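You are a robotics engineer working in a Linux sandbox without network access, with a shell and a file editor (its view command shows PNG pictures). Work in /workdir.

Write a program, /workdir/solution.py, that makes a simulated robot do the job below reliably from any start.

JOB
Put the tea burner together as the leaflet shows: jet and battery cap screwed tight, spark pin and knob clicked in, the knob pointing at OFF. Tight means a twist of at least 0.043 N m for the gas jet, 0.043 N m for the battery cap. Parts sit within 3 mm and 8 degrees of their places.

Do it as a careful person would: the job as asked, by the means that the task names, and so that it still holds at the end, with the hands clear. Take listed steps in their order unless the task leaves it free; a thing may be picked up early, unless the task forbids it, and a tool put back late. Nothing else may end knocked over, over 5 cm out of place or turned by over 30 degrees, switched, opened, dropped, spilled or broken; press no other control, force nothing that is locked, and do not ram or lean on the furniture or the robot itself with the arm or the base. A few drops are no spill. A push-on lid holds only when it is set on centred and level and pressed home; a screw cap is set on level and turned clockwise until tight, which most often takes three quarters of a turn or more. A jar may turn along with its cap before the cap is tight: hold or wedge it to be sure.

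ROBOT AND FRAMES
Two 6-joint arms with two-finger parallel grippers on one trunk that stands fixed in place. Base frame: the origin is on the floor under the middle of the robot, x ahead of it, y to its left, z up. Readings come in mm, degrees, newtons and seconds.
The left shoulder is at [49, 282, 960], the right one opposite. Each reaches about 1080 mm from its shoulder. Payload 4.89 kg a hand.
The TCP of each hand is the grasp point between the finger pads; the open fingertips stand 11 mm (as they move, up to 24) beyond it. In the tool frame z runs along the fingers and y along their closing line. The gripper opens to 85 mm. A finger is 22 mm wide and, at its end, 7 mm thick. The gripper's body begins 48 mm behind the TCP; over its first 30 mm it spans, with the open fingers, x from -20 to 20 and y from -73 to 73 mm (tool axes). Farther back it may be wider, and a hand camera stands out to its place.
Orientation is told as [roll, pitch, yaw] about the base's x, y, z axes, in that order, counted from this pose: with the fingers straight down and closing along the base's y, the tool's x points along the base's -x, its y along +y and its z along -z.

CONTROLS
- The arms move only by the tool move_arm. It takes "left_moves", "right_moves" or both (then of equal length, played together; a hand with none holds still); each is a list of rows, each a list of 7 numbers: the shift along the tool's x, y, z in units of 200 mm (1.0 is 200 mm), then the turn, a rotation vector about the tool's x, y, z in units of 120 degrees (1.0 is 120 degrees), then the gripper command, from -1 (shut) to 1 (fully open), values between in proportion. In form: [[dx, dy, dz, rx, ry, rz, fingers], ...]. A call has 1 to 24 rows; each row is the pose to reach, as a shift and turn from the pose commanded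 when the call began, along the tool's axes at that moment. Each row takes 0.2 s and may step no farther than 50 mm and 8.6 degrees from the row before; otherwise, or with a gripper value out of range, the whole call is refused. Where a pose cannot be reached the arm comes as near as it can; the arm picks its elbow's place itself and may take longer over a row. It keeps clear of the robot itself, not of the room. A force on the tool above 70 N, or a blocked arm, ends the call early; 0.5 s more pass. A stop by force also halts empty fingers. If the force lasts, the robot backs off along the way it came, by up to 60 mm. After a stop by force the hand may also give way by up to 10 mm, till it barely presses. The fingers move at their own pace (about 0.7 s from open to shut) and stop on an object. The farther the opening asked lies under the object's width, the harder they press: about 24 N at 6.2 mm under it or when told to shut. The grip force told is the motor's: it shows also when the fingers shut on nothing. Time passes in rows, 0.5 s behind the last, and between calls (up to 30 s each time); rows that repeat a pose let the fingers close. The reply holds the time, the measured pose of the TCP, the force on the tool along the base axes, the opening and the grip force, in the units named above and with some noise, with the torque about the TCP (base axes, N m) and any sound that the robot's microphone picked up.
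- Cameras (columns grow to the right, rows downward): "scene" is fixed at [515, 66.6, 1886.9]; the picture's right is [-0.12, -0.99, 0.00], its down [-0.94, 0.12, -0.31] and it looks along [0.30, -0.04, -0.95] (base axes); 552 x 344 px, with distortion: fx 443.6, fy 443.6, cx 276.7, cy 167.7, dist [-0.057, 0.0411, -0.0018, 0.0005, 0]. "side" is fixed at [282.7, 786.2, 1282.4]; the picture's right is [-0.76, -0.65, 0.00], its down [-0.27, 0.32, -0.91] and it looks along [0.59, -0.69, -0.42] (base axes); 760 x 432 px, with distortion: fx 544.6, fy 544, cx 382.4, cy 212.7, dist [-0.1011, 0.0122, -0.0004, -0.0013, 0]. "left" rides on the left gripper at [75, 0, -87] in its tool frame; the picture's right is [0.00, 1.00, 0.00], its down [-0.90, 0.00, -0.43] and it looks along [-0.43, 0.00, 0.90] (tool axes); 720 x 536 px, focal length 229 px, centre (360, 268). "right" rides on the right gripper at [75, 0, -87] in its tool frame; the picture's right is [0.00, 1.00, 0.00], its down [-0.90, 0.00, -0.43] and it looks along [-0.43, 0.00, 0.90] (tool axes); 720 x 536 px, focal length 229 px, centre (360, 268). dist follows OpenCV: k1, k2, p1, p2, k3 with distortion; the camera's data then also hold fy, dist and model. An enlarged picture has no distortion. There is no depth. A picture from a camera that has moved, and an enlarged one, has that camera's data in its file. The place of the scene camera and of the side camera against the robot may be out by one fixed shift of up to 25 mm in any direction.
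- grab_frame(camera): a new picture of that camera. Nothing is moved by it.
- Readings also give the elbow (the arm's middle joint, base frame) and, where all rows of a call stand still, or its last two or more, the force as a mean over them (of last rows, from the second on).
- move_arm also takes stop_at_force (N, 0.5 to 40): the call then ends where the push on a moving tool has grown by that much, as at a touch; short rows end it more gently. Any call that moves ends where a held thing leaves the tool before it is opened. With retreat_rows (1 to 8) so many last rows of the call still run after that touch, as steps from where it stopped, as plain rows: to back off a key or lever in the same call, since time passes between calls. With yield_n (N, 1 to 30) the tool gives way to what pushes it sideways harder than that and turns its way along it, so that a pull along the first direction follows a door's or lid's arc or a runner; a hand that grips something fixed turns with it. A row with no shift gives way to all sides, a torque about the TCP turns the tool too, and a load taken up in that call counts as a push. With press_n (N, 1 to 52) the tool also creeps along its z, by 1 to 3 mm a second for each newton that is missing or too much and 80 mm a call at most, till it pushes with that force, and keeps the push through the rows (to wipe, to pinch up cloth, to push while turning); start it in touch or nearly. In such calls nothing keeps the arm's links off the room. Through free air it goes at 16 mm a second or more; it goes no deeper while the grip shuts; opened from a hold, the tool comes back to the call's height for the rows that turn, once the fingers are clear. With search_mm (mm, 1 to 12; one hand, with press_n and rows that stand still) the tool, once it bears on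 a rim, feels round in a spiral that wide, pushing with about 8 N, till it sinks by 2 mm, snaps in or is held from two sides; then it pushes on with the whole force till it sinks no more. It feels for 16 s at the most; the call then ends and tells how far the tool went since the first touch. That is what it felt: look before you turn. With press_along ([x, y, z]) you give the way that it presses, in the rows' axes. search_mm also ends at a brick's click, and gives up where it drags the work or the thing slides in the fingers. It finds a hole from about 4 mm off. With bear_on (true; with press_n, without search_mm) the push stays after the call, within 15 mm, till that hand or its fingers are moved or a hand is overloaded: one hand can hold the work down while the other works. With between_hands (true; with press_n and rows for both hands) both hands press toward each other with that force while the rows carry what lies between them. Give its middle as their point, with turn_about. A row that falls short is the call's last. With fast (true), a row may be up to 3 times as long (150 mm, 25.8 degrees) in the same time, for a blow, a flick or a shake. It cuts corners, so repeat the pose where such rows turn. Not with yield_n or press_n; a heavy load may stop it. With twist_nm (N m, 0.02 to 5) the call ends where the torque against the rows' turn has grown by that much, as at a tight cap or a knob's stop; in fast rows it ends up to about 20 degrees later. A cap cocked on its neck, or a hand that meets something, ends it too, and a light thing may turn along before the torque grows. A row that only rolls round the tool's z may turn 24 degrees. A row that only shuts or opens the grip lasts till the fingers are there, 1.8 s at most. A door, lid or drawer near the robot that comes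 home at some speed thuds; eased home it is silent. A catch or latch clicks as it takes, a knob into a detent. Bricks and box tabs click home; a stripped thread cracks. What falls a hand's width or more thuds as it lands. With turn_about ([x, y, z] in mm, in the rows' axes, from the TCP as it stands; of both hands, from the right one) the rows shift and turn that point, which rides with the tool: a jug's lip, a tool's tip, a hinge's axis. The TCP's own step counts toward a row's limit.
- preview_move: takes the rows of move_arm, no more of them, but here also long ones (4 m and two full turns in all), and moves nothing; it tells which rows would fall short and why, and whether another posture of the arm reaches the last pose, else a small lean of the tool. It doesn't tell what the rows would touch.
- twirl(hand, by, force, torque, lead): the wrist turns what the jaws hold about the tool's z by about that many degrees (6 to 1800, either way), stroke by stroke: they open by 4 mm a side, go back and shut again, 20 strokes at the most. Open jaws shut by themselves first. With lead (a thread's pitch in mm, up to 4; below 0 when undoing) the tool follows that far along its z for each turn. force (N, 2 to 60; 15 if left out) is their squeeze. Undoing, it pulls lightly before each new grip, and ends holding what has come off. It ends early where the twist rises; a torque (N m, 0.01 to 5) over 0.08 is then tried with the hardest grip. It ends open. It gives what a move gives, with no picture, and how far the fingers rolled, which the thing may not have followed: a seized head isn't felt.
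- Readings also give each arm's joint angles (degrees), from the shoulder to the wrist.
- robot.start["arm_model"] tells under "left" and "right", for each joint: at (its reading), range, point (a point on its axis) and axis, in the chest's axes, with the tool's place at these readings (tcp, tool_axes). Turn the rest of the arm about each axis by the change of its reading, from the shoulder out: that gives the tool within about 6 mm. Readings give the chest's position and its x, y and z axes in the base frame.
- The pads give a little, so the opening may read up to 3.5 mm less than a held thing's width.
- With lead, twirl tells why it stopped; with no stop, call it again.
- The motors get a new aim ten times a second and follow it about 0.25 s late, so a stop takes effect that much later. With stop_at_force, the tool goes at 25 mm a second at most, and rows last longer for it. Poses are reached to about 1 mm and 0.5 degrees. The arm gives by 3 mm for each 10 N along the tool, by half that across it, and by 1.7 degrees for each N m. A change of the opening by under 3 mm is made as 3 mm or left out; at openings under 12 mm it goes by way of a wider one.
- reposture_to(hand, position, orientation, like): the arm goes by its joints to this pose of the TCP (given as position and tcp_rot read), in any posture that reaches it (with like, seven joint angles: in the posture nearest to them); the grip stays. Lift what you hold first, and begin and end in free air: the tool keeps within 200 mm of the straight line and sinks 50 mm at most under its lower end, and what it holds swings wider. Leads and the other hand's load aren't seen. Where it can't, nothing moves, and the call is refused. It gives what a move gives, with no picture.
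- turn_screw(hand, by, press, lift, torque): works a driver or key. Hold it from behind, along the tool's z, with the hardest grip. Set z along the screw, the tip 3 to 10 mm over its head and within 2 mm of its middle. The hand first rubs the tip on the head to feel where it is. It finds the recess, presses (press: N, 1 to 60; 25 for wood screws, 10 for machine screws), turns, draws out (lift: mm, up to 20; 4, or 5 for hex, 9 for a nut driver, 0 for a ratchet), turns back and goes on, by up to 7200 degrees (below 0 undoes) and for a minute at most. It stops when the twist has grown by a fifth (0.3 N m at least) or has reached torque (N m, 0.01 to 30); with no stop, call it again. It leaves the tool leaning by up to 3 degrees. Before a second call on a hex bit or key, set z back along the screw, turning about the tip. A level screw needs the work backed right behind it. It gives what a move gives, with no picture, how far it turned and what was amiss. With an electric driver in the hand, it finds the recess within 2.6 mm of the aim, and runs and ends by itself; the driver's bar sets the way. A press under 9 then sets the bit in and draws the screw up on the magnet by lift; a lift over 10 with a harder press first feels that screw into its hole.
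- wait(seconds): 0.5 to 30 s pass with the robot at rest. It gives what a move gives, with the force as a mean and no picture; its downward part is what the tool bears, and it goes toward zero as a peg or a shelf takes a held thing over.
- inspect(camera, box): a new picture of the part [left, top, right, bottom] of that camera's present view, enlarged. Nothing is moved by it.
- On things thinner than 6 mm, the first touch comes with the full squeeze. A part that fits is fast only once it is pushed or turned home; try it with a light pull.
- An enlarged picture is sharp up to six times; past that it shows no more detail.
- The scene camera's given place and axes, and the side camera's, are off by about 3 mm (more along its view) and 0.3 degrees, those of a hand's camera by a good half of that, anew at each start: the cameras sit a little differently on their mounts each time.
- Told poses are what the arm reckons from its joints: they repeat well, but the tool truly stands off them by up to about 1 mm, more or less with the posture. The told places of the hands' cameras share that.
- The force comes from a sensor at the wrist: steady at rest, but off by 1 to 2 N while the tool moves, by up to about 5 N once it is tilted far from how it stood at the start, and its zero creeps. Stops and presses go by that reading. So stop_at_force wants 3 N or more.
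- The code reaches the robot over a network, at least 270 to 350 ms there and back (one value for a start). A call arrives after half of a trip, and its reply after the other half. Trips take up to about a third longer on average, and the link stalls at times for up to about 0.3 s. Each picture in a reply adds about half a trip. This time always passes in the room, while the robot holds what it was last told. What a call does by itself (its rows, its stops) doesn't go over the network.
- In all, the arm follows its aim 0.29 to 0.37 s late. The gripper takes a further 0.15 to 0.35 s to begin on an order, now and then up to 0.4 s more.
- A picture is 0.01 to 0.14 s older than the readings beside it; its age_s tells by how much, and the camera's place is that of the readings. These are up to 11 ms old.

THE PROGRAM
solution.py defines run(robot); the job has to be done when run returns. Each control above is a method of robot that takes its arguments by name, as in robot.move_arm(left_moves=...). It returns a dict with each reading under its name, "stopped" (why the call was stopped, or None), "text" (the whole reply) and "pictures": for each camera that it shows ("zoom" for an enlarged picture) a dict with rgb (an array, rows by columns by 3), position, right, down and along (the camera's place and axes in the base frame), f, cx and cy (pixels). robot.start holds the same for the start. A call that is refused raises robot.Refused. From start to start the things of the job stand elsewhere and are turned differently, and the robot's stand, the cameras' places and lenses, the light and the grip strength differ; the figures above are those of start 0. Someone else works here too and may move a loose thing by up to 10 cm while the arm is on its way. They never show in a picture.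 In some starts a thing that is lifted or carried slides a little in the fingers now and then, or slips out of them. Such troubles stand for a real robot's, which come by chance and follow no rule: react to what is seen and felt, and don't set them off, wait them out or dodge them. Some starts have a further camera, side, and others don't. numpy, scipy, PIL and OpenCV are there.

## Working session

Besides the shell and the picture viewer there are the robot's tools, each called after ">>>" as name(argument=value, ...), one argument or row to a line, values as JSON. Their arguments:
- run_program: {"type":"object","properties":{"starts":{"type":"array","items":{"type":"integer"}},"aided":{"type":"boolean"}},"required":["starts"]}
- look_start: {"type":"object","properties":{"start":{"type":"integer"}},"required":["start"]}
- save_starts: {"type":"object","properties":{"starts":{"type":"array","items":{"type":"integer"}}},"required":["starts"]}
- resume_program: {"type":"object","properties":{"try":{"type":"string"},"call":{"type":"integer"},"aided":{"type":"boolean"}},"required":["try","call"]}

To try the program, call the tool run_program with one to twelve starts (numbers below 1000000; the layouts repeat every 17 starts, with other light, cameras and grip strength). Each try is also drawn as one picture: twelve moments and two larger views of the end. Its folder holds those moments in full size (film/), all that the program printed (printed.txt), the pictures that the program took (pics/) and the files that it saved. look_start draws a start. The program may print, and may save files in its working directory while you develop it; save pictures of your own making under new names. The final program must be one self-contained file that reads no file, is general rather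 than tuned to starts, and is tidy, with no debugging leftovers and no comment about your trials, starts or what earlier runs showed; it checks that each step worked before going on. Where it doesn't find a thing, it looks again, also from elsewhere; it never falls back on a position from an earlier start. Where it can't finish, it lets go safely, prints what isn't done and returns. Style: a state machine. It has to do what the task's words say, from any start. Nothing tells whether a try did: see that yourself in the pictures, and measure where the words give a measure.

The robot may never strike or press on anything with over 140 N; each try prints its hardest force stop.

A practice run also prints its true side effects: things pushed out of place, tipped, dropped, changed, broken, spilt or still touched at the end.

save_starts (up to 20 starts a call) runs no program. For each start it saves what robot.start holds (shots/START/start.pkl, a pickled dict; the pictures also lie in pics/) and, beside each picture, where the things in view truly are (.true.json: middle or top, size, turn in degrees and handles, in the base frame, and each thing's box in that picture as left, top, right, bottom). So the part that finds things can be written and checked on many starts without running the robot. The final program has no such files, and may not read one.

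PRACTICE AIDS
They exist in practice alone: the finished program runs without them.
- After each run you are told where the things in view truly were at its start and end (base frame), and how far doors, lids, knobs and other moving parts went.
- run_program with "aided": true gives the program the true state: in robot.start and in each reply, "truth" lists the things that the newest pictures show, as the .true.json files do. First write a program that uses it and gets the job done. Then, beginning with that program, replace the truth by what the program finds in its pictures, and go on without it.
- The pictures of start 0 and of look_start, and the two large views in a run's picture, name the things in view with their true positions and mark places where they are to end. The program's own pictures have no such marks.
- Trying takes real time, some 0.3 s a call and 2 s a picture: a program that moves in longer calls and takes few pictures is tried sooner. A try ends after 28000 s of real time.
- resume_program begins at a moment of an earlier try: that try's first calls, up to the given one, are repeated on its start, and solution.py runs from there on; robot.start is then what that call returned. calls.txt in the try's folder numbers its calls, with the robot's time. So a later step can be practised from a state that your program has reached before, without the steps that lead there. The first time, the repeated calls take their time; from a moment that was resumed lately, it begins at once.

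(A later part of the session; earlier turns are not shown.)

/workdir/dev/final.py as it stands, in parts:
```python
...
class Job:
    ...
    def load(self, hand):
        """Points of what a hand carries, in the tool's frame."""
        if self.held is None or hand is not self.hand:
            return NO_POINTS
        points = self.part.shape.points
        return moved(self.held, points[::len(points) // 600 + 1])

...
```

>>> run_program(
  starts=[400,401,402,403,404,405,406,407,408,409,410,411],
)

```text
start 400: the program ran to its end; ended at 523 s after 244 calls; force stops 0; side effects: none; picture: runs/055_start400/film.png
truly, at the start (base frame, mm): tea burner body middle [862.0, -16.0, 785.0], turned -96.0 degrees; drip ring middle [975.0, -369.0, 748.0], turned -179.0 degrees; burner cup middle [975.0, -208.0, 756.0], turned 102.0 degrees; flame ring middle [644.0, -270.0, 748.0], turned 116.0 degrees; burner cap middle [805.0, -270.0, 746.0], turned 33.0 degrees; pan support middle [924.0, 433.0, 772.0], turned 141.0 degrees; tea pan trivet middle [706.0, 344.0, 750.0], turned 67.0 degrees; knob collar middle [817.0, -491.0, 744.0], turned -38.0 degrees; battery middle [648.0, 117.0, 765.0], turned -122.0 degrees; gas jet middle [716.0, -261.0, 746.0], turned 21.0 degrees; spark pin middle [747.0, 176.0, 745.0], turned -108.0 degrees; gas knob middle [874.0, 173.0, 753.0], turned 174.0 degrees; battery cap middle [848.0, 246.0, 752.0], turned -142.0 degrees; parts block middle [685.0, 193.0, 751.0], turned -83.0 degrees
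truly, at the end (base frame, mm): tea burner body middle [861.0, -17.0, 785.0], turned -96.0 degrees; drip ring middle [884.0, -20.0, 818.0], turned -96.0 degrees; burner cup middle [884.0, -19.0, 830.0], turned 125.0 degrees; flame ring middle [884.0, -19.0, 848.0], turned 140.0 degrees; burner cap middle [884.0, -19.0, 856.0], turned 57.0 degrees; pan support middle [884.0, -18.0, 842.0], turned 174.0 degrees; tea pan trivet middle [884.0, -18.0, 877.0], turned 84.0 degrees; knob collar middle [745.0, -64.0, 814.0], turned 1.0 degrees; battery middle [759.0, 60.0, 807.0], turned -122.0 degrees; gas jet middle [884.0, -19.0, 829.0], turned 113.0 degrees; spark pin middle [920.0, -23.0, 831.0], turned 163.0 degrees; gas knob middle [745.0, -64.0, 832.0], turned -96.0 degrees; battery cap middle [759.0, 60.0, 826.0], turned 2.0 degrees
The tea burner is put together.

start 401: the program ran to its end; ended at 503 s after 227 calls; force stops 0; side effects: none; picture: runs/055_start401/film.png
truly, at the start (base frame, mm): tea burner body middle [841.0, -125.0, 785.0], turned -93.0 degrees; drip ring middle [896.0, -484.0, 748.0], turned -5.0 degrees; burner cup middle [956.0, -309.0, 756.0], turned 138.0 degrees; flame ring middle [677.0, -314.0, 748.0], turned 142.0 degrees; burner cap middle [770.0, -377.0, 746.0], turned 159.0 degrees; pan support middle [885.0, 232.0, 772.0], turned -155.0 degrees; tea pan trivet middle [655.0, 231.0, 750.0], turned -67.0 degrees; knob collar middle [756.0, -512.0, 744.0], turned -156.0 degrees; battery middle [642.0, 13.0, 765.0], turned -60.0 degrees; gas jet middle [647.0, -213.0, 746.0], turned 151.0 degrees; spark pin middle [694.0, 134.0, 745.0], turned 23.0 degrees; gas knob middle [950.0, 66.0, 753.0],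 turned -33.0 degrees; battery cap middle [886.0, 75.0, 752.0], turned 148.0 degrees; parts block middle [702.0, 91.0, 751.0], turned -96.0 degrees
truly, at the end (base frame, mm): tea burner body middle [841.0, -125.0, 785.0], turned -93.0 degrees; drip ring middle [862.0, -127.0, 818.0], turned -94.0 degrees; burner cup middle [864.0, -127.0, 830.0], turned 104.0 degrees; flame ring middle [864.0, -127.0, 848.0], turned 154.0 degrees; burner cap middle [864.0, -127.0, 856.0], turned 170.0 degrees; pan support middle [864.0, -127.0, 842.0], turned 177.0 degrees; tea pan trivet middle [865.0, -127.0, 877.0], turned 177.0 degrees; knob collar middle [726.0, -179.0, 814.0], turned -129.0 degrees; battery middle [734.0, -54.0, 807.0], turned -91.0 degrees; gas jet middle [863.0, -127.0, 829.0], turned -48.0 degrees; spark pin middle [899.0, -129.0, 830.0], turned -149.0 degrees; gas knob middle [727.0, -179.0, 832.0], turned -94.0 degrees; battery cap middle [735.0, -54.0, 826.0], turned -64.0 degrees
The tea burner is put together.

start 402: the program ran to its end; ended at 656 s after 261 calls; force stops 0; side effects: none; picture: runs/055_start402/film.png
truly, at the start (base frame, mm): tea burner body middle [845.0, -99.0, 785.0], turned -87.0 degrees; drip ring middle [901.0, -468.0, 748.0], turned 85.0 degrees; burner cup middle [746.0, -293.0, 756.0], turned -15.0 degrees; flame ring middle [725.0, -478.0, 748.0], turned -28.0 degrees; burner cap middle [885.0, -307.0, 746.0], turned -88.0 degrees; pan support middle [863.0, 255.0, 772.0], turned 3.0 degrees; tea pan trivet middle [682.0, 225.0, 750.0], turned -123.0 degrees; knob collar middle [709.0, -571.0, 744.0], turned -168.0 degrees; battery middle [712.0, 110.0, 765.0], turned -10.0 degrees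; gas jet middle [754.0, -379.0, 746.0], turned 147.0 degrees; spark pin middle [737.0, 111.0, 745.0], turned 75.0 degrees; gas knob middle [1049.0, 66.0, 753.0], turned -161.0 degrees; battery cap middle [822.0, 108.0, 752.0], turned -134.0 degrees; parts block middle [705.0, 78.0, 751.0], turned -93.0 degrees
truly, at the end (base frame, mm): tea burner body middle [844.0, -100.0, 785.0], turned -87.0 degrees; drip ring middle [866.0, -99.0, 818.0], turned -88.0 degrees; burner cup middle [867.0, -99.0, 830.0], turned 3.0 degrees; flame ring middle [868.0, -99.0, 848.0], turned 6.0 degrees; burner cap middle [868.0, -99.0, 856.0], turned -71.0 degrees; pan support middle [867.0, -99.0, 842.0], turned 3.0 degrees; tea pan trivet middle [868.0, -99.0, 877.0], turned -177.0 degrees; knob collar middle [736.0, -165.0, 814.0], turned -117.0 degrees; battery middle [731.0, -40.0, 807.0], turned -23.0 degrees; gas jet middle [867.0, -99.0, 829.0], turned -43.0 degrees; gas knob middle [737.0, -164.0, 832.0], turned -88.0 degrees; battery cap middle [731.0, -40.0, 826.0], turned 4.0 degrees
The tea burner is put together.

start 403: the program ran to its end; ended at 452 s after 210 calls; force stops 0; side effects: none; picture: runs/055_start403/film.png
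truly, at the start (base frame, mm): tea burner body middle [857.0, -69.0, 785.0], turned -94.0 degrees; drip ring middle [870.0, -437.0, 748.0], turned -43.0 degrees; burner cup middle [947.0, -272.0, 756.0], turned -141.0 degrees; flame ring middle [791.0, -262.0, 748.0], turned -178.0 degrees; burner cap middle [697.0, -300.0, 746.0], turned -59.0 degrees; pan support middle [976.0, 346.0, 772.0], turned 126.0 degrees; tea pan trivet middle [780.0, 354.0, 750.0], turned 108.0 degrees; knob collar middle [698.0, -430.0, 744.0], turned 77.0 degrees; battery middle [676.0, -27.0, 765.0], turned -93.0 degrees; gas jet middle [660.0, -228.0, 746.0], turned -51.0 degrees; spark pin middle [768.0, 189.0, 745.0], turned 81.0 degrees; gas knob middle [968.0, 153.0, 753.0], turned -2.0 degrees; battery cap middle [905.0, 117.0, 752.0], turned 34.0 degrees; parts block middle [725.0, 130.0, 751.0], turned -90.0 degrees
truly, at the end (base frame, mm): tea burner body middle [857.0, -69.0, 785.0], turned -94.0 degrees; drip ring middle [879.0, -70.0, 818.0], turned -94.0 degrees; burner cup middle [880.0, -70.0, 830.0], turned -130.0 degrees; flame ring middle [880.0, -70.0, 848.0], turned -167.0 degrees; burner cap middle [880.0, -71.0, 856.0], turned -49.0 degrees; pan support middle [881.0, -70.0, 842.0], turned 176.0 degrees; tea pan trivet middle [881.0, -70.0, 877.0], turned 86.0 degrees; knob collar middle [743.0, -121.0, 814.0], turned 104.0 degrees; battery middle [751.0, 4.0, 807.0], turned -82.0 degrees; gas jet middle [880.0, -70.0, 829.0], turned 148.0 degrees; spark pin middle [916.0, -73.0, 830.0], turned 175.0 degrees; gas knob middle [743.0, -121.0, 832.0], turned -92.0 degrees; battery cap middle [751.0, 3.0, 826.0], turned 179.0 degrees
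The tea burner is put together.

start 404: the program ran to its end; ended at 499 s after 229 calls; force stops 0; side effects: none; picture: runs/055_start404/film.png
truly, at the start (base frame, mm): tea burner body middle [858.0, -20.0, 785.0], turned -93.0 degrees; drip ring middle [1041.0, -381.0, 748.0], turned 166.0 degrees; burner cup middle [783.0, -239.0, 756.0], turned -155.0 degrees; flame ring middle [786.0, -347.0, 748.0], turned 13.0 degrees; burner cap middle [893.0, -203.0, 746.0], turned 95.0 degrees; pan support middle [874.0, 352.0, 772.0], turned 166.0 degrees; tea pan trivet middle [688.0, 341.0, 750.0], turned 81.0 degrees; knob collar middle [863.0, -466.0, 744.0], turned -69.0 degrees; battery middle [654.0, 105.0, 765.0], turned -110.0 degrees; gas jet middle [676.0, -2.0, 746.0], turned 124.0 degrees; spark pin middle [765.0, 195.0, 774.0], turned -86.0 degrees; gas knob middle [982.0, 202.0, 753.0], turned -80.0 degrees; battery cap middle [850.0, 170.0, 752.0], turned -29.0 degrees; parts block middle [740.0, 193.0, 751.0], turned -86.0 degrees
truly, at the end (base frame, mm): tea burner body middle [858.0, -20.0, 785.0], turned -93.0 degrees; drip ring middle [880.0, -21.0, 818.0], turned -92.0 degrees; burner cup middle [880.0, -21.0, 830.0], turned -128.0 degrees; flame ring middle [880.0, -21.0, 848.0], turned 40.0 degrees; burner cap middle [880.0, -21.0, 856.0], turned 61.0 degrees; pan support middle [880.0, -21.0, 842.0], turned 177.0 degrees; tea pan trivet middle [881.0, -21.0, 877.0], turned 87.0 degrees; knob collar middle [744.0, -75.0, 814.0], turned -41.0 degrees; battery middle [750.0, 50.0, 807.0], turned -113.0 degrees; gas jet middle [880.0, -21.0, 829.0], turned -123.0 degrees; spark pin middle [916.0, -23.0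, 831.0], turned -93.0 degrees; gas knob middle [744.0, -75.0, 832.0], turned -93.0 degrees; battery cap middle [750.0, 50.0, 826.0], turned 118.0 degrees
The tea burner is put together.

start 405: the program ran to its end; ended at 538 s after 257 calls; force stops 0; side effects: none; picture: runs/055_start405/film.png
truly, at the start (base frame, mm): tea burner body middle [859.0, -174.0, 785.0], turned -89.0 degrees; drip ring middle [1018.0, -501.0, 748.0], turned -138.0 degrees; burner cup middle [816.0, -350.0, 756.0], turned -134.0 degrees; flame ring middle [692.0, -495.0, 748.0], turned -143.0 degrees; burner cap middle [829.0, -445.0, 746.0], turned -94.0 degrees; pan support middle [927.0, 235.0, 772.0], turned -82.0 degrees; tea pan trivet middle [697.0, 191.0, 750.0], turned -93.0 degrees; knob collar middle [794.0, -564.0, 744.0], turned -28.0 degrees; battery middle [681.0, -25.0, 765.0], turned 43.0 degrees; gas jet middle [692.0, -424.0, 746.0], turned 103.0 degrees; spark pin middle [852.0, 57.0, 745.0], turned 158.0 degrees; gas knob middle [984.0, -13.0, 753.0], turned 41.0 degrees; battery cap middle [871.0, -10.0, 752.0], turned -176.0 degrees; parts block middle [799.0, 79.0, 751.0], turned -106.0 degrees
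truly, at the end (base frame, mm): tea burner body middle [858.0, -174.0, 785.0], turned -89.0 degrees; drip ring middle [880.0, -174.0, 818.0], turned -88.0 degrees; burner cup middle [881.0, -174.0, 830.0], turned -73.0 degrees; flame ring middle [881.0, -174.0, 848.0], turned -127.0 degrees; burner cap middle [882.0, -174.0, 856.0], turned -78.0 degrees; pan support middle [881.0, -174.0, 842.0], turned -88.0 degrees; tea pan trivet middle [881.0, -174.0, 877.0], turned -179.0 degrees; knob collar middle [749.0, -237.0, 814.0], turned -11.0 degrees; battery middle [746.0, -112.0, 807.0], turned 44.0 degrees; gas jet middle [881.0, -174.0, 829.0], turned -104.0 degrees; gas knob middle [749.0, -237.0, 832.0], turned -88.0 degrees; battery cap middle [746.0, -112.0, 826.0], turned -24.0 degrees
The tea burner is put together.

start 406: the program ran to its end; ended at 522 s after 237 calls; force stops 0; side effects: none; picture: runs/055_start406/film.png
truly, at the start (base frame, mm): tea burner body middle [874.0, -88.0, 785.0], turned -89.0 degrees; drip ring middle [913.0, -513.0, 748.0], turned -180.0 degrees; burner cup middle [859.0, -379.0, 756.0], turned -6.0 degrees; flame ring middle [673.0, -367.0, 748.0], turned 42.0 degrees; burner cap middle [782.0, -334.0, 746.0], turned -8.0 degrees; pan support middle [953.0, 329.0, 772.0], turned -129.0 degrees; tea pan trivet middle [760.0, 247.0, 750.0], turned -83.0 degrees; knob collar middle [782.0, -408.0, 744.0], turned 81.0 degrees; battery middle [692.0, 146.0, 765.0], turned -4.0 degrees; gas jet middle [669.0, -160.0, 746.0], turned 66.0 degrees; spark pin middle [828.0, 90.0, 745.0], turned 123.0 degrees; gas knob middle [1019.0, 100.0, 753.0], turned -169.0 degrees; battery cap middle [898.0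, 145.0, 752.0], turned -14.0 degrees; parts block middle [725.0, 80.0, 751.0], turned -90.0 degrees
truly, at the end (base frame, mm): tea burner body middle [873.0, -88.0, 785.0], turned -89.0 degrees; drip ring middle [895.0, -88.0, 818.0], turned -89.0 degrees; burner cup middle [896.0, -88.0, 830.0], turned 10.0 degrees; flame ring middle [896.0, -88.0, 848.0], turned 72.0 degrees; burner cap middle [896.0, -88.0, 856.0], turned 9.0 degrees; pan support middle [896.0, -87.0, 842.0], turned -179.0 degrees; tea pan trivet middle [897.0, -88.0, 877.0], turned -89.0 degrees; knob collar middle [763.0, -150.0, 814.0], turned 113.0 degrees; battery middle [762.0, -25.0, 807.0], turned -18.0 degrees; gas jet middle [896.0, -88.0, 829.0], turned 121.0 degrees; spark pin middle [932.0, -88.0, 830.0], turned -178.0 degrees; gas knob middle [764.0, -150.0, 832.0], turned -89.0 degrees; battery cap middle [762.0, -25.0, 826.0], turned 136.0 degrees
The tea burner is put together.

start 407: the program ran to its end; ended at 487 s after 225 calls; force stops 0; side effects: none; picture: runs/055_start407/film.png
truly, at the start (base frame, mm): tea burner body middle [875.0, -45.0, 785.0], turned -86.0 degrees; drip ring middle [947.0, -401.0, 748.0], turned -68.0 degrees; burner cup middle [1026.0, -248.0, 756.0], turned 170.0 degrees; flame ring middle [907.0, -233.0, 748.0], turned 30.0 degrees; burner cap middle [813.0, -261.0, 746.0], turned 165.0 degrees; pan support middle [1058.0, 340.0, 772.0], turned 13.0 degrees; tea pan trivet middle [820.0, 403.0, 750.0], turned 129.0 degrees; knob collar middle [823.0, -538.0, 744.0], turned -55.0 degrees; battery middle [685.0, 244.0, 765.0], turned -179.0 degrees; gas jet middle [739.0, -197.0, 746.0], turned 174.0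 degrees; spark pin middle [788.0, 184.0, 745.0], turned 109.0 degrees; gas knob middle [966.0, 190.0, 753.0], turned -50.0 degrees; battery cap middle [926.0, 122.0, 752.0], turned 127.0 degrees; parts block middle [775.0, 130.0, 751.0], turned -90.0 degrees
truly, at the end (base frame, mm): tea burner body middle [874.0, -45.0, 785.0], turned -86.0 degrees; drip ring middle [897.0, -45.0, 818.0], turned -86.0 degrees; burner cup middle [897.0, -44.0, 830.0], turned 174.0 degrees; flame ring middle [897.0, -44.0, 848.0], turned 3.0 degrees; burner cap middle [897.0, -44.0, 856.0], turned -176.0 degrees; pan support middle [897.0, -44.0, 842.0], turned 4.0 degrees; tea pan trivet middle [898.0, -44.0, 877.0], turned 94.0 degrees; knob collar middle [768.0, -111.0, 814.0], turned -23.0 degrees; battery middle [760.0, 13.0, 807.0], turned 154.0 degrees; gas jet middle [897.0, -44.0, 829.0], turned 168.0 degrees; spark pin middle [933.0, -42.0, 830.0], turned -180.0 degrees; gas knob middle [768.0, -112.0, 832.0], turned -87.0 degrees; battery cap middle [760.0, 13.0, 826.0], turned -34.0 degrees
The tea burner is put together.

start 408: the program ran to its end; ended at 515 s after 239 calls; force stops 0; side effects: none; picture: runs/055_start408/film.png
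truly, at the start (base frame, mm): tea burner body middle [888.0, 50.0, 785.0], turned -90.0 degrees; drip ring middle [853.0, -374.0, 748.0], turned -171.0 degrees; burner cup middle [955.0, -142.0, 756.0], turned 79.0 degrees; flame ring middle [819.0, -124.0, 748.0], turned 178.0 degrees; burner cap middle [850.0, -230.0, 746.0], turned -155.0 degrees; pan support middle [1040.0, 400.0, 772.0], turned 1.0 degrees; tea pan trivet middle [858.0, 390.0, 750.0], turned -70.0 degrees; knob collar middle [706.0, -282.0, 744.0], turned 166.0 degrees; battery middle [700.0, 120.0, 765.0], turned 123.0 degrees; gas jet middle [763.0, -181.0, 746.0], turned -120.0 degrees; spark pin middle [754.0, 219.0, 745.0], turned 161.0 degrees; gas knob middle [900.0, 252.0, 753.0], turned -8.0 degrees; battery cap middle [845.0, 197.0, 752.0], turned 84.0 degrees; parts block middle [743.0, 254.0, 751.0], turned -101.0 degrees
truly, at the end (base frame, mm): tea burner body middle [887.0, 50.0, 785.0], turned -90.0 degrees; drip ring middle [911.0, 50.0, 818.0], turned -90.0 degrees; burner cup middle [910.0, 50.0, 830.0], turned 94.0 degrees; flame ring middle [911.0, 50.0, 848.0], turned 148.0 degrees; burner cap middle [911.0, 49.0, 856.0], turned -125.0 degrees; pan support middle [910.0, 51.0, 842.0], turned 0.0 degrees; tea pan trivet middle [911.0, 51.0, 877.0], turned -90.0 degrees; knob collar middle [776.0, -10.0, 814.0], turned -179.0 degrees; battery middle [776.0, 115.0, 807.0], turned 123.0 degrees; gas jet middle [910.0, 50.0, 829.0], turned -15.0 degrees; spark pin middle [946.0, 50.0, 830.0], turned 89.0 degrees; gas knob middle [777.0, -10.0, 832.0], turned -90.0 degrees; battery cap middle [777.0, 115.0, 826.0], turned -52.0 degrees
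The tea burner is put together.

start 409: the program ran to its end; ended at 562 s after 246 calls; force stops 0; side effects: none; picture: runs/055_start409/film.png
truly, at the start (base frame, mm): tea burner body middle [840.0, -161.0, 785.0], turned -93.0 degrees; drip ring middle [1028.0, -494.0, 748.0], turned -9.0 degrees; burner cup middle [919.0, -356.0, 756.0], turned -68.0 degrees; flame ring middle [797.0, -341.0, 748.0], turned -90.0 degrees; burner cap middle [759.0, -459.0, 746.0], turned -45.0 degrees; pan support middle [904.0, 171.0, 772.0], turned 169.0 degrees; tea pan trivet middle [701.0, 317.0, 750.0], turned 77.0 degrees; knob collar middle [695.0, -362.0, 744.0], turned 54.0 degrees; battery middle [622.0, 115.0, 765.0], turned -143.0 degrees; gas jet middle [648.0, -249.0, 746.0], turned 60.0 degrees; spark pin middle [743.0, -8.0, 745.0], turned 166.0 degrees; gas knob middle [960.0, 5.0, 753.0], turned 20.0 degrees; battery cap middle [820.0, 12.0, 752.0], turned -97.0 degrees; parts block middle [725.0, 30.0, 751.0], turned -90.0 degrees
truly, at the end (base frame, mm): tea burner body middle [840.0, -161.0, 785.0], turned -93.0 degrees; drip ring middle [861.0, -162.0, 818.0], turned -93.0 degrees; burner cup middle [862.0, -162.0, 830.0], turned -56.0 degrees; flame ring middle [863.0, -163.0, 848.0], turned -18.0 degrees; burner cap middle [863.0, -163.0, 856.0], turned -18.0 degrees; pan support middle [862.0, -162.0, 842.0], turned 87.0 degrees; tea pan trivet middle [863.0, -162.0, 877.0], turned -3.0 degrees; knob collar middle [726.0, -215.0, 814.0], turned 66.0 degrees; battery middle [733.0, -90.0, 807.0], turned -161.0 degrees; gas jet middle [862.0, -162.0, 829.0], turned -169.0 degrees; spark pin middle [898.0, -164.0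, 831.0], turned 161.0 degrees; gas knob middle [726.0, -215.0, 832.0], turned -93.0 degrees; battery cap middle [733.0, -90.0, 826.0], turned 96.0 degrees
The tea burner is put together.

start 410: the program ran to its end; ended at 486 s after 214 calls; force stops 0; side effects: none; picture: runs/055_start410/film.png
truly, at the start (base frame, mm): tea burner body middle [838.0, 50.0, 785.0], turned -90.0 degrees; drip ring middle [1001.0, -291.0, 748.0], turned 156.0 degrees; burner cup middle [902.0, -140.0, 756.0], turned -32.0 degrees; flame ring middle [796.0, -133.0, 748.0], turned -128.0 degrees; burner cap middle [737.0, -301.0, 746.0], turned 66.0 degrees; pan support middle [902.0, 448.0, 772.0], turned -177.0 degrees; tea pan trivet middle [697.0, 433.0, 750.0], turned -171.0 degrees; knob collar middle [1000.0, -119.0, 744.0], turned 45.0 degrees; battery middle [667.0, 80.0, 765.0], turned -176.0 degrees; gas jet middle [667.0, -122.0, 746.0], turned -8.0 degrees; spark pin middle [667.0, 160.0, 745.0], turned 138.0 degrees; gas knob middle [952.0, 211.0, 753.0], turned -92.0 degrees; battery cap middle [885.0, 260.0, 752.0], turned 108.0 degrees; parts block middle [725.0, 230.0, 751.0], turned -90.0 degrees
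truly, at the end (base frame, mm): tea burner body middle [838.0, 50.0, 785.0], turned -90.0 degrees; drip ring middle [859.0, 50.0, 818.0], turned -90.0 degrees; burner cup middle [860.0, 50.0, 830.0], turned -32.0 degrees; flame ring middle [860.0, 50.0, 848.0], turned -83.0 degrees; burner cap middle [860.0, 49.0, 856.0], turned 96.0 degrees; pan support middle [861.0, 50.0, 842.0], turned 90.0 degrees; tea pan trivet middle [862.0, 50.0, 877.0], turned -180.0 degrees; knob collar middle [727.0, -10.0, 814.0], turned 16.0 degrees; battery middle [727.0, 115.0, 807.0], turned -176.0 degrees; gas jet middle [860.0, 50.0, 829.0], turned 172.0 degrees; spark pin middle [896.0, 50.0, 830.0], turned 177.0 degrees; gas knob middle [727.0, -10.0, 832.0], turned -90.0 degrees; battery cap middle [727.0, 115.0, 826.0], turned -117.0 degrees
The tea burner is put together.

start 411: the program ran to its end; ended at 546 s after 247 calls; force stops 0; side effects: none; picture: runs/055_start411/film.png
truly, at the start (base frame, mm): tea burner body middle [892.0, 58.0, 785.0], turned -90.0 degrees; drip ring middle [967.0, -253.0, 748.0], turned -110.0 degrees; burner cup middle [747.0, -209.0, 756.0], turned -82.0 degrees; flame ring middle [766.0, -326.0, 748.0], turned -15.0 degrees; burner cap middle [834.0, -224.0, 746.0], turned -94.0 degrees; pan support middle [998.0, 361.0, 772.0], turned -81.0 degrees; tea pan trivet middle [774.0, 398.0, 750.0], turned -157.0 degrees; knob collar middle [779.0, -460.0, 744.0], turned -38.0 degrees; battery middle [710.0, 172.0, 765.0], turned 14.0 degrees; gas jet middle [738.0, -119.0, 746.0], turned 43.0 degrees; spark pin middle [733.0, 288.0, 745.0], turned 174.0 degrees; gas knob middle [941.0, 224.0, 753.0], turned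 130.0 degrees; battery cap middle [845.0, 229.0, 752.0], turned 16.0 degrees; parts block middle [737.0, 253.0, 751.0], turned -74.0 degrees
truly, at the end (base frame, mm): tea burner body middle [891.0, 59.0, 785.0], turned -90.0 degrees; drip ring middle [914.0, 58.0, 818.0], turned -90.0 degrees; burner cup middle [914.0, 58.0, 830.0], turned -22.0 degrees; flame ring middle [914.0, 57.0, 848.0], turned 0.0 degrees; burner cap middle [914.0, 57.0, 856.0], turned -64.0 degrees; pan support middle [915.0, 59.0, 842.0], turned -90.0 degrees; tea pan trivet middle [916.0, 59.0, 877.0], turned 180.0 degrees; knob collar middle [780.0, -1.0, 814.0], turned -8.0 degrees; battery middle [781.0, 125.0, 807.0], turned 13.0 degrees; gas jet middle [914.0, 59.0, 829.0], turned 59.0 degrees; spark pin middle [950.0, 58.0, 830.0], turned -168.0 degrees; gas knob middle [781.0, -1.0, 832.0], turned -91.0 degrees; battery cap middle [781.0, 124.0, 826.0], turned -134.0 degrees
The tea burner is put together.
```

```bash
cd /workdir; md5sum solution.py dev/old/final_v39.py; ls runs/055_start402 runs/055_start402/film; ls runs/055_start402/pics | grep -v json | tr '\n' ' '; echo; sed -n 1,6p runs/055_start402/calls.txt | cut -c1-260; cat runs/055_start402/printed.txt; cat dev/mont.py
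```

```text
2cc8b12d3d4ccf29da769b28db6cd81b  solution.py
2cc8b12d3d4ccf29da769b28db6cd81b  dev/old/final_v39.py
runs/055_start402:
calls.txt
film
film.png
pics
printed.txt
solution.py

runs/055_start402/film:
00_0s.png
01_36s.png
02_64s.png
03_86s.png
04_113s.png
05_146s.png
06_230s.png
07_290s.png
08_370s.png
09_437s.png
10_542s.png
11_656s.png
000_left.png 000_right.png 000_scene.png 000_side.png 003_zoom.png 004_zoom.png 014_zoom.png 021_zoom.png 022_zoom.png 059_zoom.png 063_zoom.png 073_zoom.png 074_zoom.png 078_zoom.png 080_zoom.png 084_zoom.png 087_zoom.png 093_zoom.png 094_zoom.png 100_zoom.png 105_zoom.png 116_zoom.png 128_zoom.png 132_zoom.png 133_zoom.png 140_zoom.png 145_zoom.png 148_zoom.png 149_zoom.png 154_zoom.png 158_zoom.png 159_zoom.png 165_zoom.png 168_zoom.png 172_zoom.png 173_zoom.png 179_zoom.png 182_zoom.png 186_zoom.png 187_zoom.png 193_zoom.png 197_zoom.png 202_zoom.png 203_zoom.png 208_zoom.png 212_zoom.png 217_zoom.png 218_zoom.png 223_zoom.png 226_zoom.png 231_zoom.png 232_zoom.png 237_zoom.png 241_zoom.png 246_zoom.png 247_zoom.png 255_zoom.png 258_zoom.png 262_zoom.png 263_zoom.png 268_zoom.png 272_zoom.png 277_zoom.png 278_zoom.png 301_zoom.png 
1 2.2 s move_arm
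2 4.5 s move_arm
3 4.8 s inspect
4 5.5 s inspect
5 23.3 s move_arm
6 26.4 s move_arm
The tea burner is put together.
import sys,glob,cv2,numpy as np
def mont(files,out,cols=3,w=None,rot=False,label=True):
    ims=[]
    for f in files:
        im=cv2.imread(f) if isinstance(f,str) else f
        if rot: im=im[::-1,::-1].copy()
        if w: im=cv2.resize(im,(w,int(im.shape[0]*w/im.shape[1])),interpolation=cv2.INTER_AREA if w<im.shape[1] else cv2.INTER_CUBIC)
        if label and isinstance(f,str): cv2.putText(im,f.split('/')[-1][:-4],(3,14),0,0.5,(0,255,255),1)
        ims.append(im)
    H=max(i.shape[0] for i in ims);W=max(i.shape[1] for i in ims)
    rows=(len(ims)+cols-1)//cols
    M=np.zeros((rows*H,cols*W,3),np.uint8)
    for k,i in enumerate(ims): M[k//cols*H:k//cols*H+i.shape[0],k%cols*W:k%cols*W+i.shape[1]]=i
    cv2.imwrite(out,M)
if __name__=='__main__':
    out,cols,w,rot=sys.argv[1:5]
    mont(sys.argv[5:],out,int(cols),int(w),int(rot))
```

View /workdir/runs/055_start402/film.png

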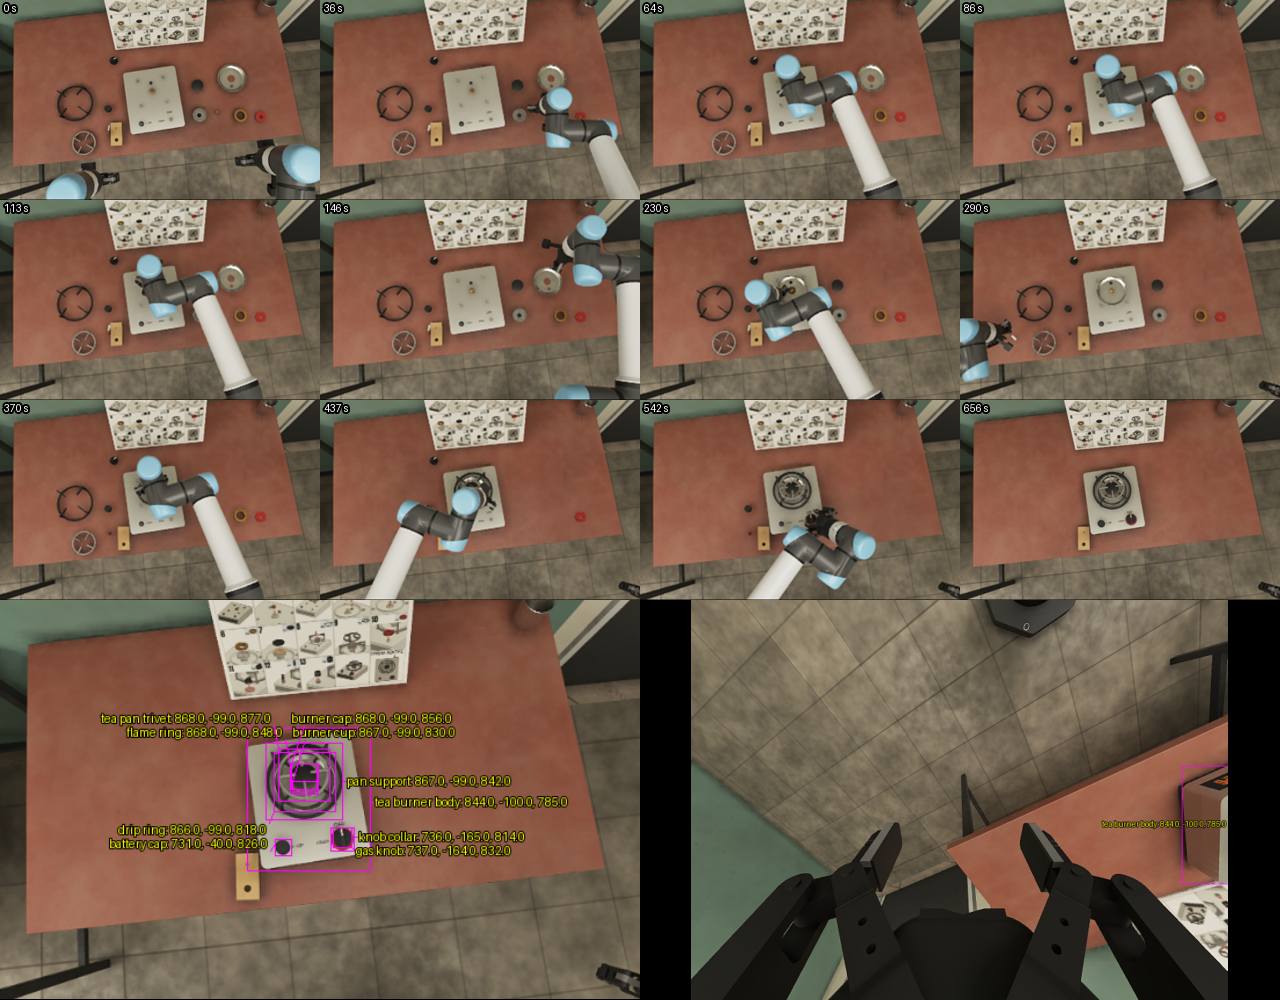

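```bash
cd /workdir; cat > dev/u26.py <<'E'
"""Clean-build runs: sequence of pictures (S = survey height) to tell searches from moved parts."""
import glob,json,sys,os
for d in sorted(glob.glob('/workdir/runs/%s_*'%sys.argv[1])):
    seq=[]
    for f in sorted(glob.glob(d+'/pics/*_zoom.json')):
        j=json.load(open(f)); p=j.get('position') or j.get('camera',{}).get('position')
        seq.append((int(os.path.basename(f)[:3]),p))
    out=[]
    for k,(n,p) in enumerate(seq):
        if k>1 and p[2]>1200 and seq[k-1][1][2]>1200 and seq[k-1][0]==n-1:
            nxt=seq[k+1:k+3]
            kind='again' if nxt and nxt[0][1][2]>1200 else 'SEARCH' if len(nxt)==2 and nxt[1][0]-nxt[0][0]<=3 else 'moved'
            out.append('%d:%s(prev %d)'%(n,kind,seq[k-2][0]))
    print(os.path.basename(d),len(seq),'pics',' '.join(out))
E
python3 dev/u26.py 055; ls runs/055_start405/pics | grep zoom.png | tr '\n' ' ' | sed 's/_zoom.png//g'
```

```text
055_start400 54 pics 130:moved(prev 126)
055_start401 54 pics 
055_start402 61 pics 74:SEARCH(prev 63) 149:moved(prev 145)
055_start403 51 pics 
055_start404 53 pics 114:moved(prev 110)
055_start405 54 pics 
055_start406 54 pics 18:moved(prev 13)
055_start407 50 pics 
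055_start408 51 pics 
055_start409 54 pics 
055_start410 50 pics 
055_start411 52 pics 
003 004 014 021 022 059 063 068 069 075 080 092 096 108 112 113 120 125 130 131 136 140 144 145 151 154 159 160 165 170 174 175 181 185 190 191 196 199 204 205 210 227 239 244 245 251 254 259 260 265 270 274 275 298 
```

```bash
cd /workdir/runs; python3 ../dev/mont.py /tmp/m1.png 4 340 1 055_start402/pics/{063,074,078,084,140,165,179,268}_zoom.png 055_start405/pics/{120,136,151,251}_zoom.png; python3 - <<'E'
import math
# end places told by run 055: body x,y,turn ; parts x,y
R={400:((861,-17,-96),dict(drip=(884,-20),cup=(884,-19),flame=(884,-19),cap=(884,-19),support=(884,-18),trivet=(884,-18),collar=(745,-64),battery=(759,60),jet=(884,-19),pin=(920,-23),knob=(745,-64),bcap=(759,60)),-96,-96),
401:((841,-125,-93),dict(drip=(862,-127),cup=(864,-127),flame=(864,-127),cap=(864,-127),support=(864,-127),trivet=(865,-127),collar=(726,-179),battery=(734,-54),jet=(863,-127),pin=(899,-129),knob=(727,-179),bcap=(735,-54)),-94,-94),
402:((844,-100,-87),dict(drip=(866,-99),cup=(867,-99),flame=(868,-99),cap=(868,-99),support=(867,-99),trivet=(868,-99),collar=(736,-165),battery=(731,-40),jet=(867,-99),knob=(737,-164),bcap=(731,-40)),-88,-88),
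403:((857,-69,-94),dict(drip=(879,-70),cup=(880,-70),flame=(880,-70),cap=(880,-71),support=(881,-70),trivet=(881,-70),collar=(743,-121),battery=(751,4),jet=(880,-70),pin=(916,-73),knob=(743,-121),bcap=(751,3)),-92,-94),
404:((858,-20,-93),dict(drip=(880,-21),cup=(880,-21),flame=(880,-21),cap=(880,-21),support=(880,-21),trivet=(881,-21),collar=(744,-75),battery=(750,50),jet=(880,-21),pin=(916,-23),knob=(744,-75),bcap=(750,50)),-93,-92),
405:((858,-174,-89),dict(drip=(880,-174),cup=(881,-174),flame=(881,-174),cap=(882,-174),support=(881,-174),trivet=(881,-174),collar=(749,-237),battery=(746,-112),jet=(881,-174),knob=(749,-237),bcap=(746,-112)),-88,-88),
406:((873,-88,-89),dict(drip=(895,-88),cup=(896,-88),flame=(896,-88),cap=(896,-88),support=(896,-87),trivet=(897,-88),collar=(763,-150),battery=(762,-25),jet=(896,-88),pin=(932,-88),knob=(764,-150),bcap=(762,-25)),-89,-89),
407:((874,-45,-86),dict(drip=(897,-45),cup=(897,-44),flame=(897,-44),cap=(897,-44),support=(897,-44),trivet=(898,-44),collar=(768,-111),battery=(760,13),jet=(897,-44),pin=(933,-42),knob=(768,-112),bcap=(760,13)),-87,-86),
408:((887,50,-90),dict(drip=(911,50),cup=(910,50),flame=(911,50),cap=(911,49),support=(910,51),trivet=(911,51),collar=(776,-10),battery=(776,115),jet=(910,50),pin=(946,50),knob=(777,-10),bcap=(777,115)),-90,-90),
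409:((840,-161,-93),dict(drip=(861,-162),cup=(862,-162),flame=(863,-163),cap=(863,-163),support=(862,-162),trivet=(863,-162),collar=(726,-215),battery=(733,-90),jet=(862,-162),pin=(898,-164),knob=(726,-215),bcap=(733,-90)),-93,-93),
410:((838,50,-90),dict(drip=(859,50),cup=(860,50),flame=(860,50),cap=(860,49),support=(861,50),trivet=(862,50),collar=(727,-10),battery=(727,115),jet=(860,50),pin=(896,50),knob=(727,-10),bcap=(727,115)),-90,-90),
411:((891,59,-90),dict(drip=(914,58),cup=(914,58),flame=(914,57),cap=(914,57),support=(915,59),trivet=(916,59),collar=(780,-1),battery=(781,125),jet=(914,59),pin=(950,58),knob=(781,-1),bcap=(781,124)),-91,-90)}
N=dict(pin=(58.5,0),collar=(-110.5,-60),knob=(-110.5,-60),battery=(-110.5,65),bcap=(-110.5,65))
for s,((x,y,t),P,k,d) in R.items():
    a=math.radians(t+90); e={}
    for n,(px,py) in P.items():
        u,v=N.get(n,(22.5,0)); e[n]=math.hypot(px-x-u*math.cos(a)+v*math.sin(a),py-y-u*math.sin(a)-v*math.cos(a))
    w=max(e,key=e.get); print(s,'worst %s %.1f mm'%(w,e[w]),'knob',k-t,'drip',d-t)
E
sed -n 20,58p 055_start402/calls.txt | tr '\n' ';' | cut -c1-400
```

```text
400 worst support 1.5 mm knob 0 drip 0
401 worst trivet 1.7 mm knob -1 drip -1
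402 worst knob 1.7 mm knob -1 drip -1
403 worst support 1.7 mm knob 2 drip 0
404 worst battery 1.3 mm knob 0 drip 1
405 worst cap 1.6 mm knob 1 drip 1
406 worst trivet 1.6 mm knob 0 drip 0
407 worst drip 1.7 mm knob -1 drip 0
408 worst cap 1.8 mm knob 0 drip 0
409 worst drip 1.5 mm knob 0 drip 0
410 worst drip 1.5 mm knob 0 drip 0
411 worst trivet 2.5 mm knob -1 drip 0
20 58.8 s move_arm;21 63.9 s move_arm;22 65.6 s move_arm;23 68.7 s move_arm;24 72.0 s move_arm;25 73.8 s move_arm;26 79.2 s move_arm;27 84.2 s move_arm;28 85.8 s move_arm;29 88.9 s move_arm;30 92.2 s move_arm;31 94.0 s move_arm;32 99.9 s move_arm;33 104.8 s move_arm;34 106.5 s move_arm;35 109.6 s move_arm;36 113.0 s move_arm;37 114.8 s move_arm;38 120.5 s move_arm;39 122.0 s move_arm;40 123.4 s mo
```

View /tmp/m1.png

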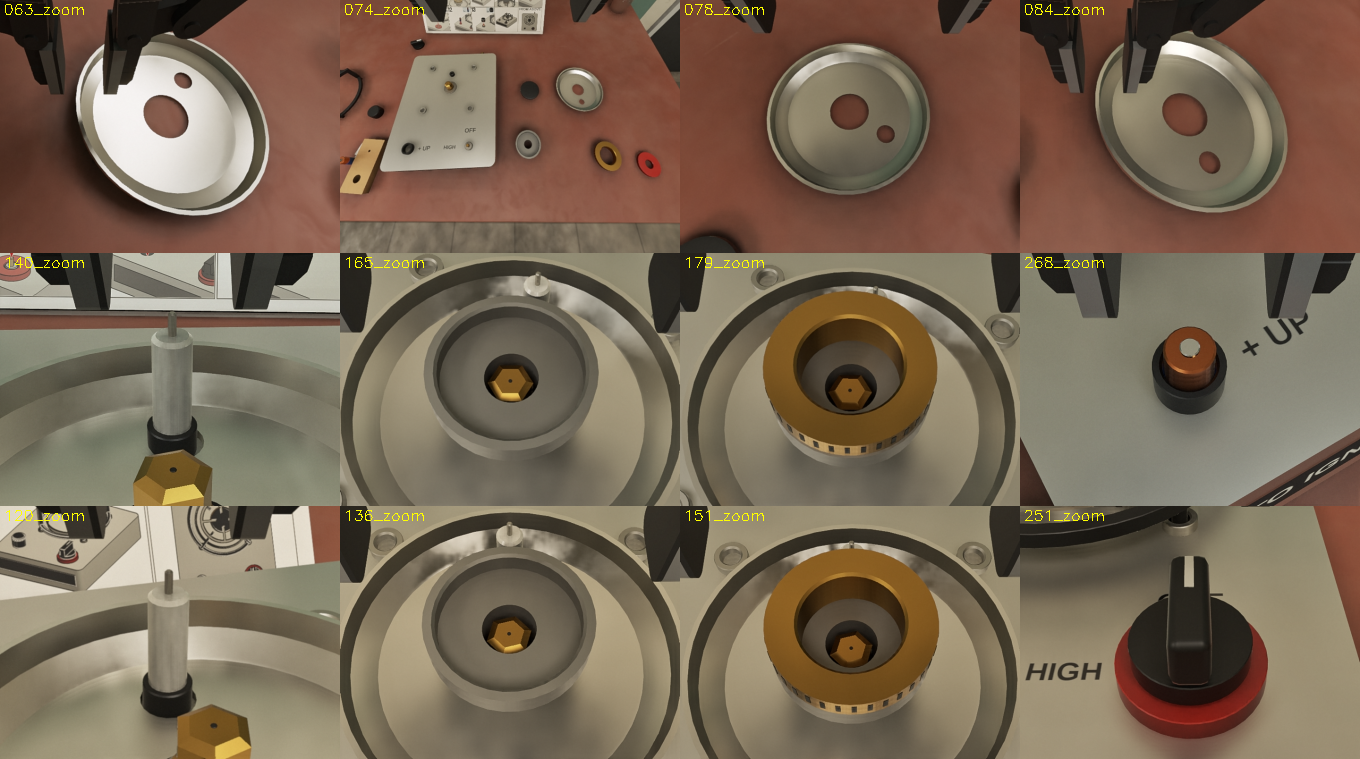

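```bash
cd /workdir/runs; awk '$1>=50 && $1<=66' 055_start402/calls.txt | tr '\n' ';'; echo; for s in 400 404 406; do echo $s; grep -n "inspect" 055_start$s/calls.txt | wc -l; done; ls 055_start402/pics/063_zoom.json && cat 055_start402/pics/063_zoom.json | tr -d ' \n' | cut -c1-300
```

```text
50 143.9 s move_arm;51 145.5 s move_arm;52 148.8 s move_arm;53 151.6 s move_arm;54 152.0 s inspect;55 152.7 s inspect;56 184.2 s move_arm;57 186.8 s move_arm;58 187.2 s inspect;59 190.1 s move_arm;60 190.6 s inspect;61 202.1 s preview_move;62 204.3 s move_arm;63 204.7 s inspect;64 209.2 s preview_move;65 212.3 s move_arm;66 212.8 s inspect;
400
54
404
53
406
54
055_start402/pics/063_zoom.json
{"position":[1002.9,-507.4,886.9],"right":[0.4197,-0.8938,-0.1579],"down":[-0.7886,-0.4453,0.4242],"along":[-0.4494,-0.0535,-0.8917],"f":521.2,"cx":537.7,"cy":296.5,"age_s":0.13}
```

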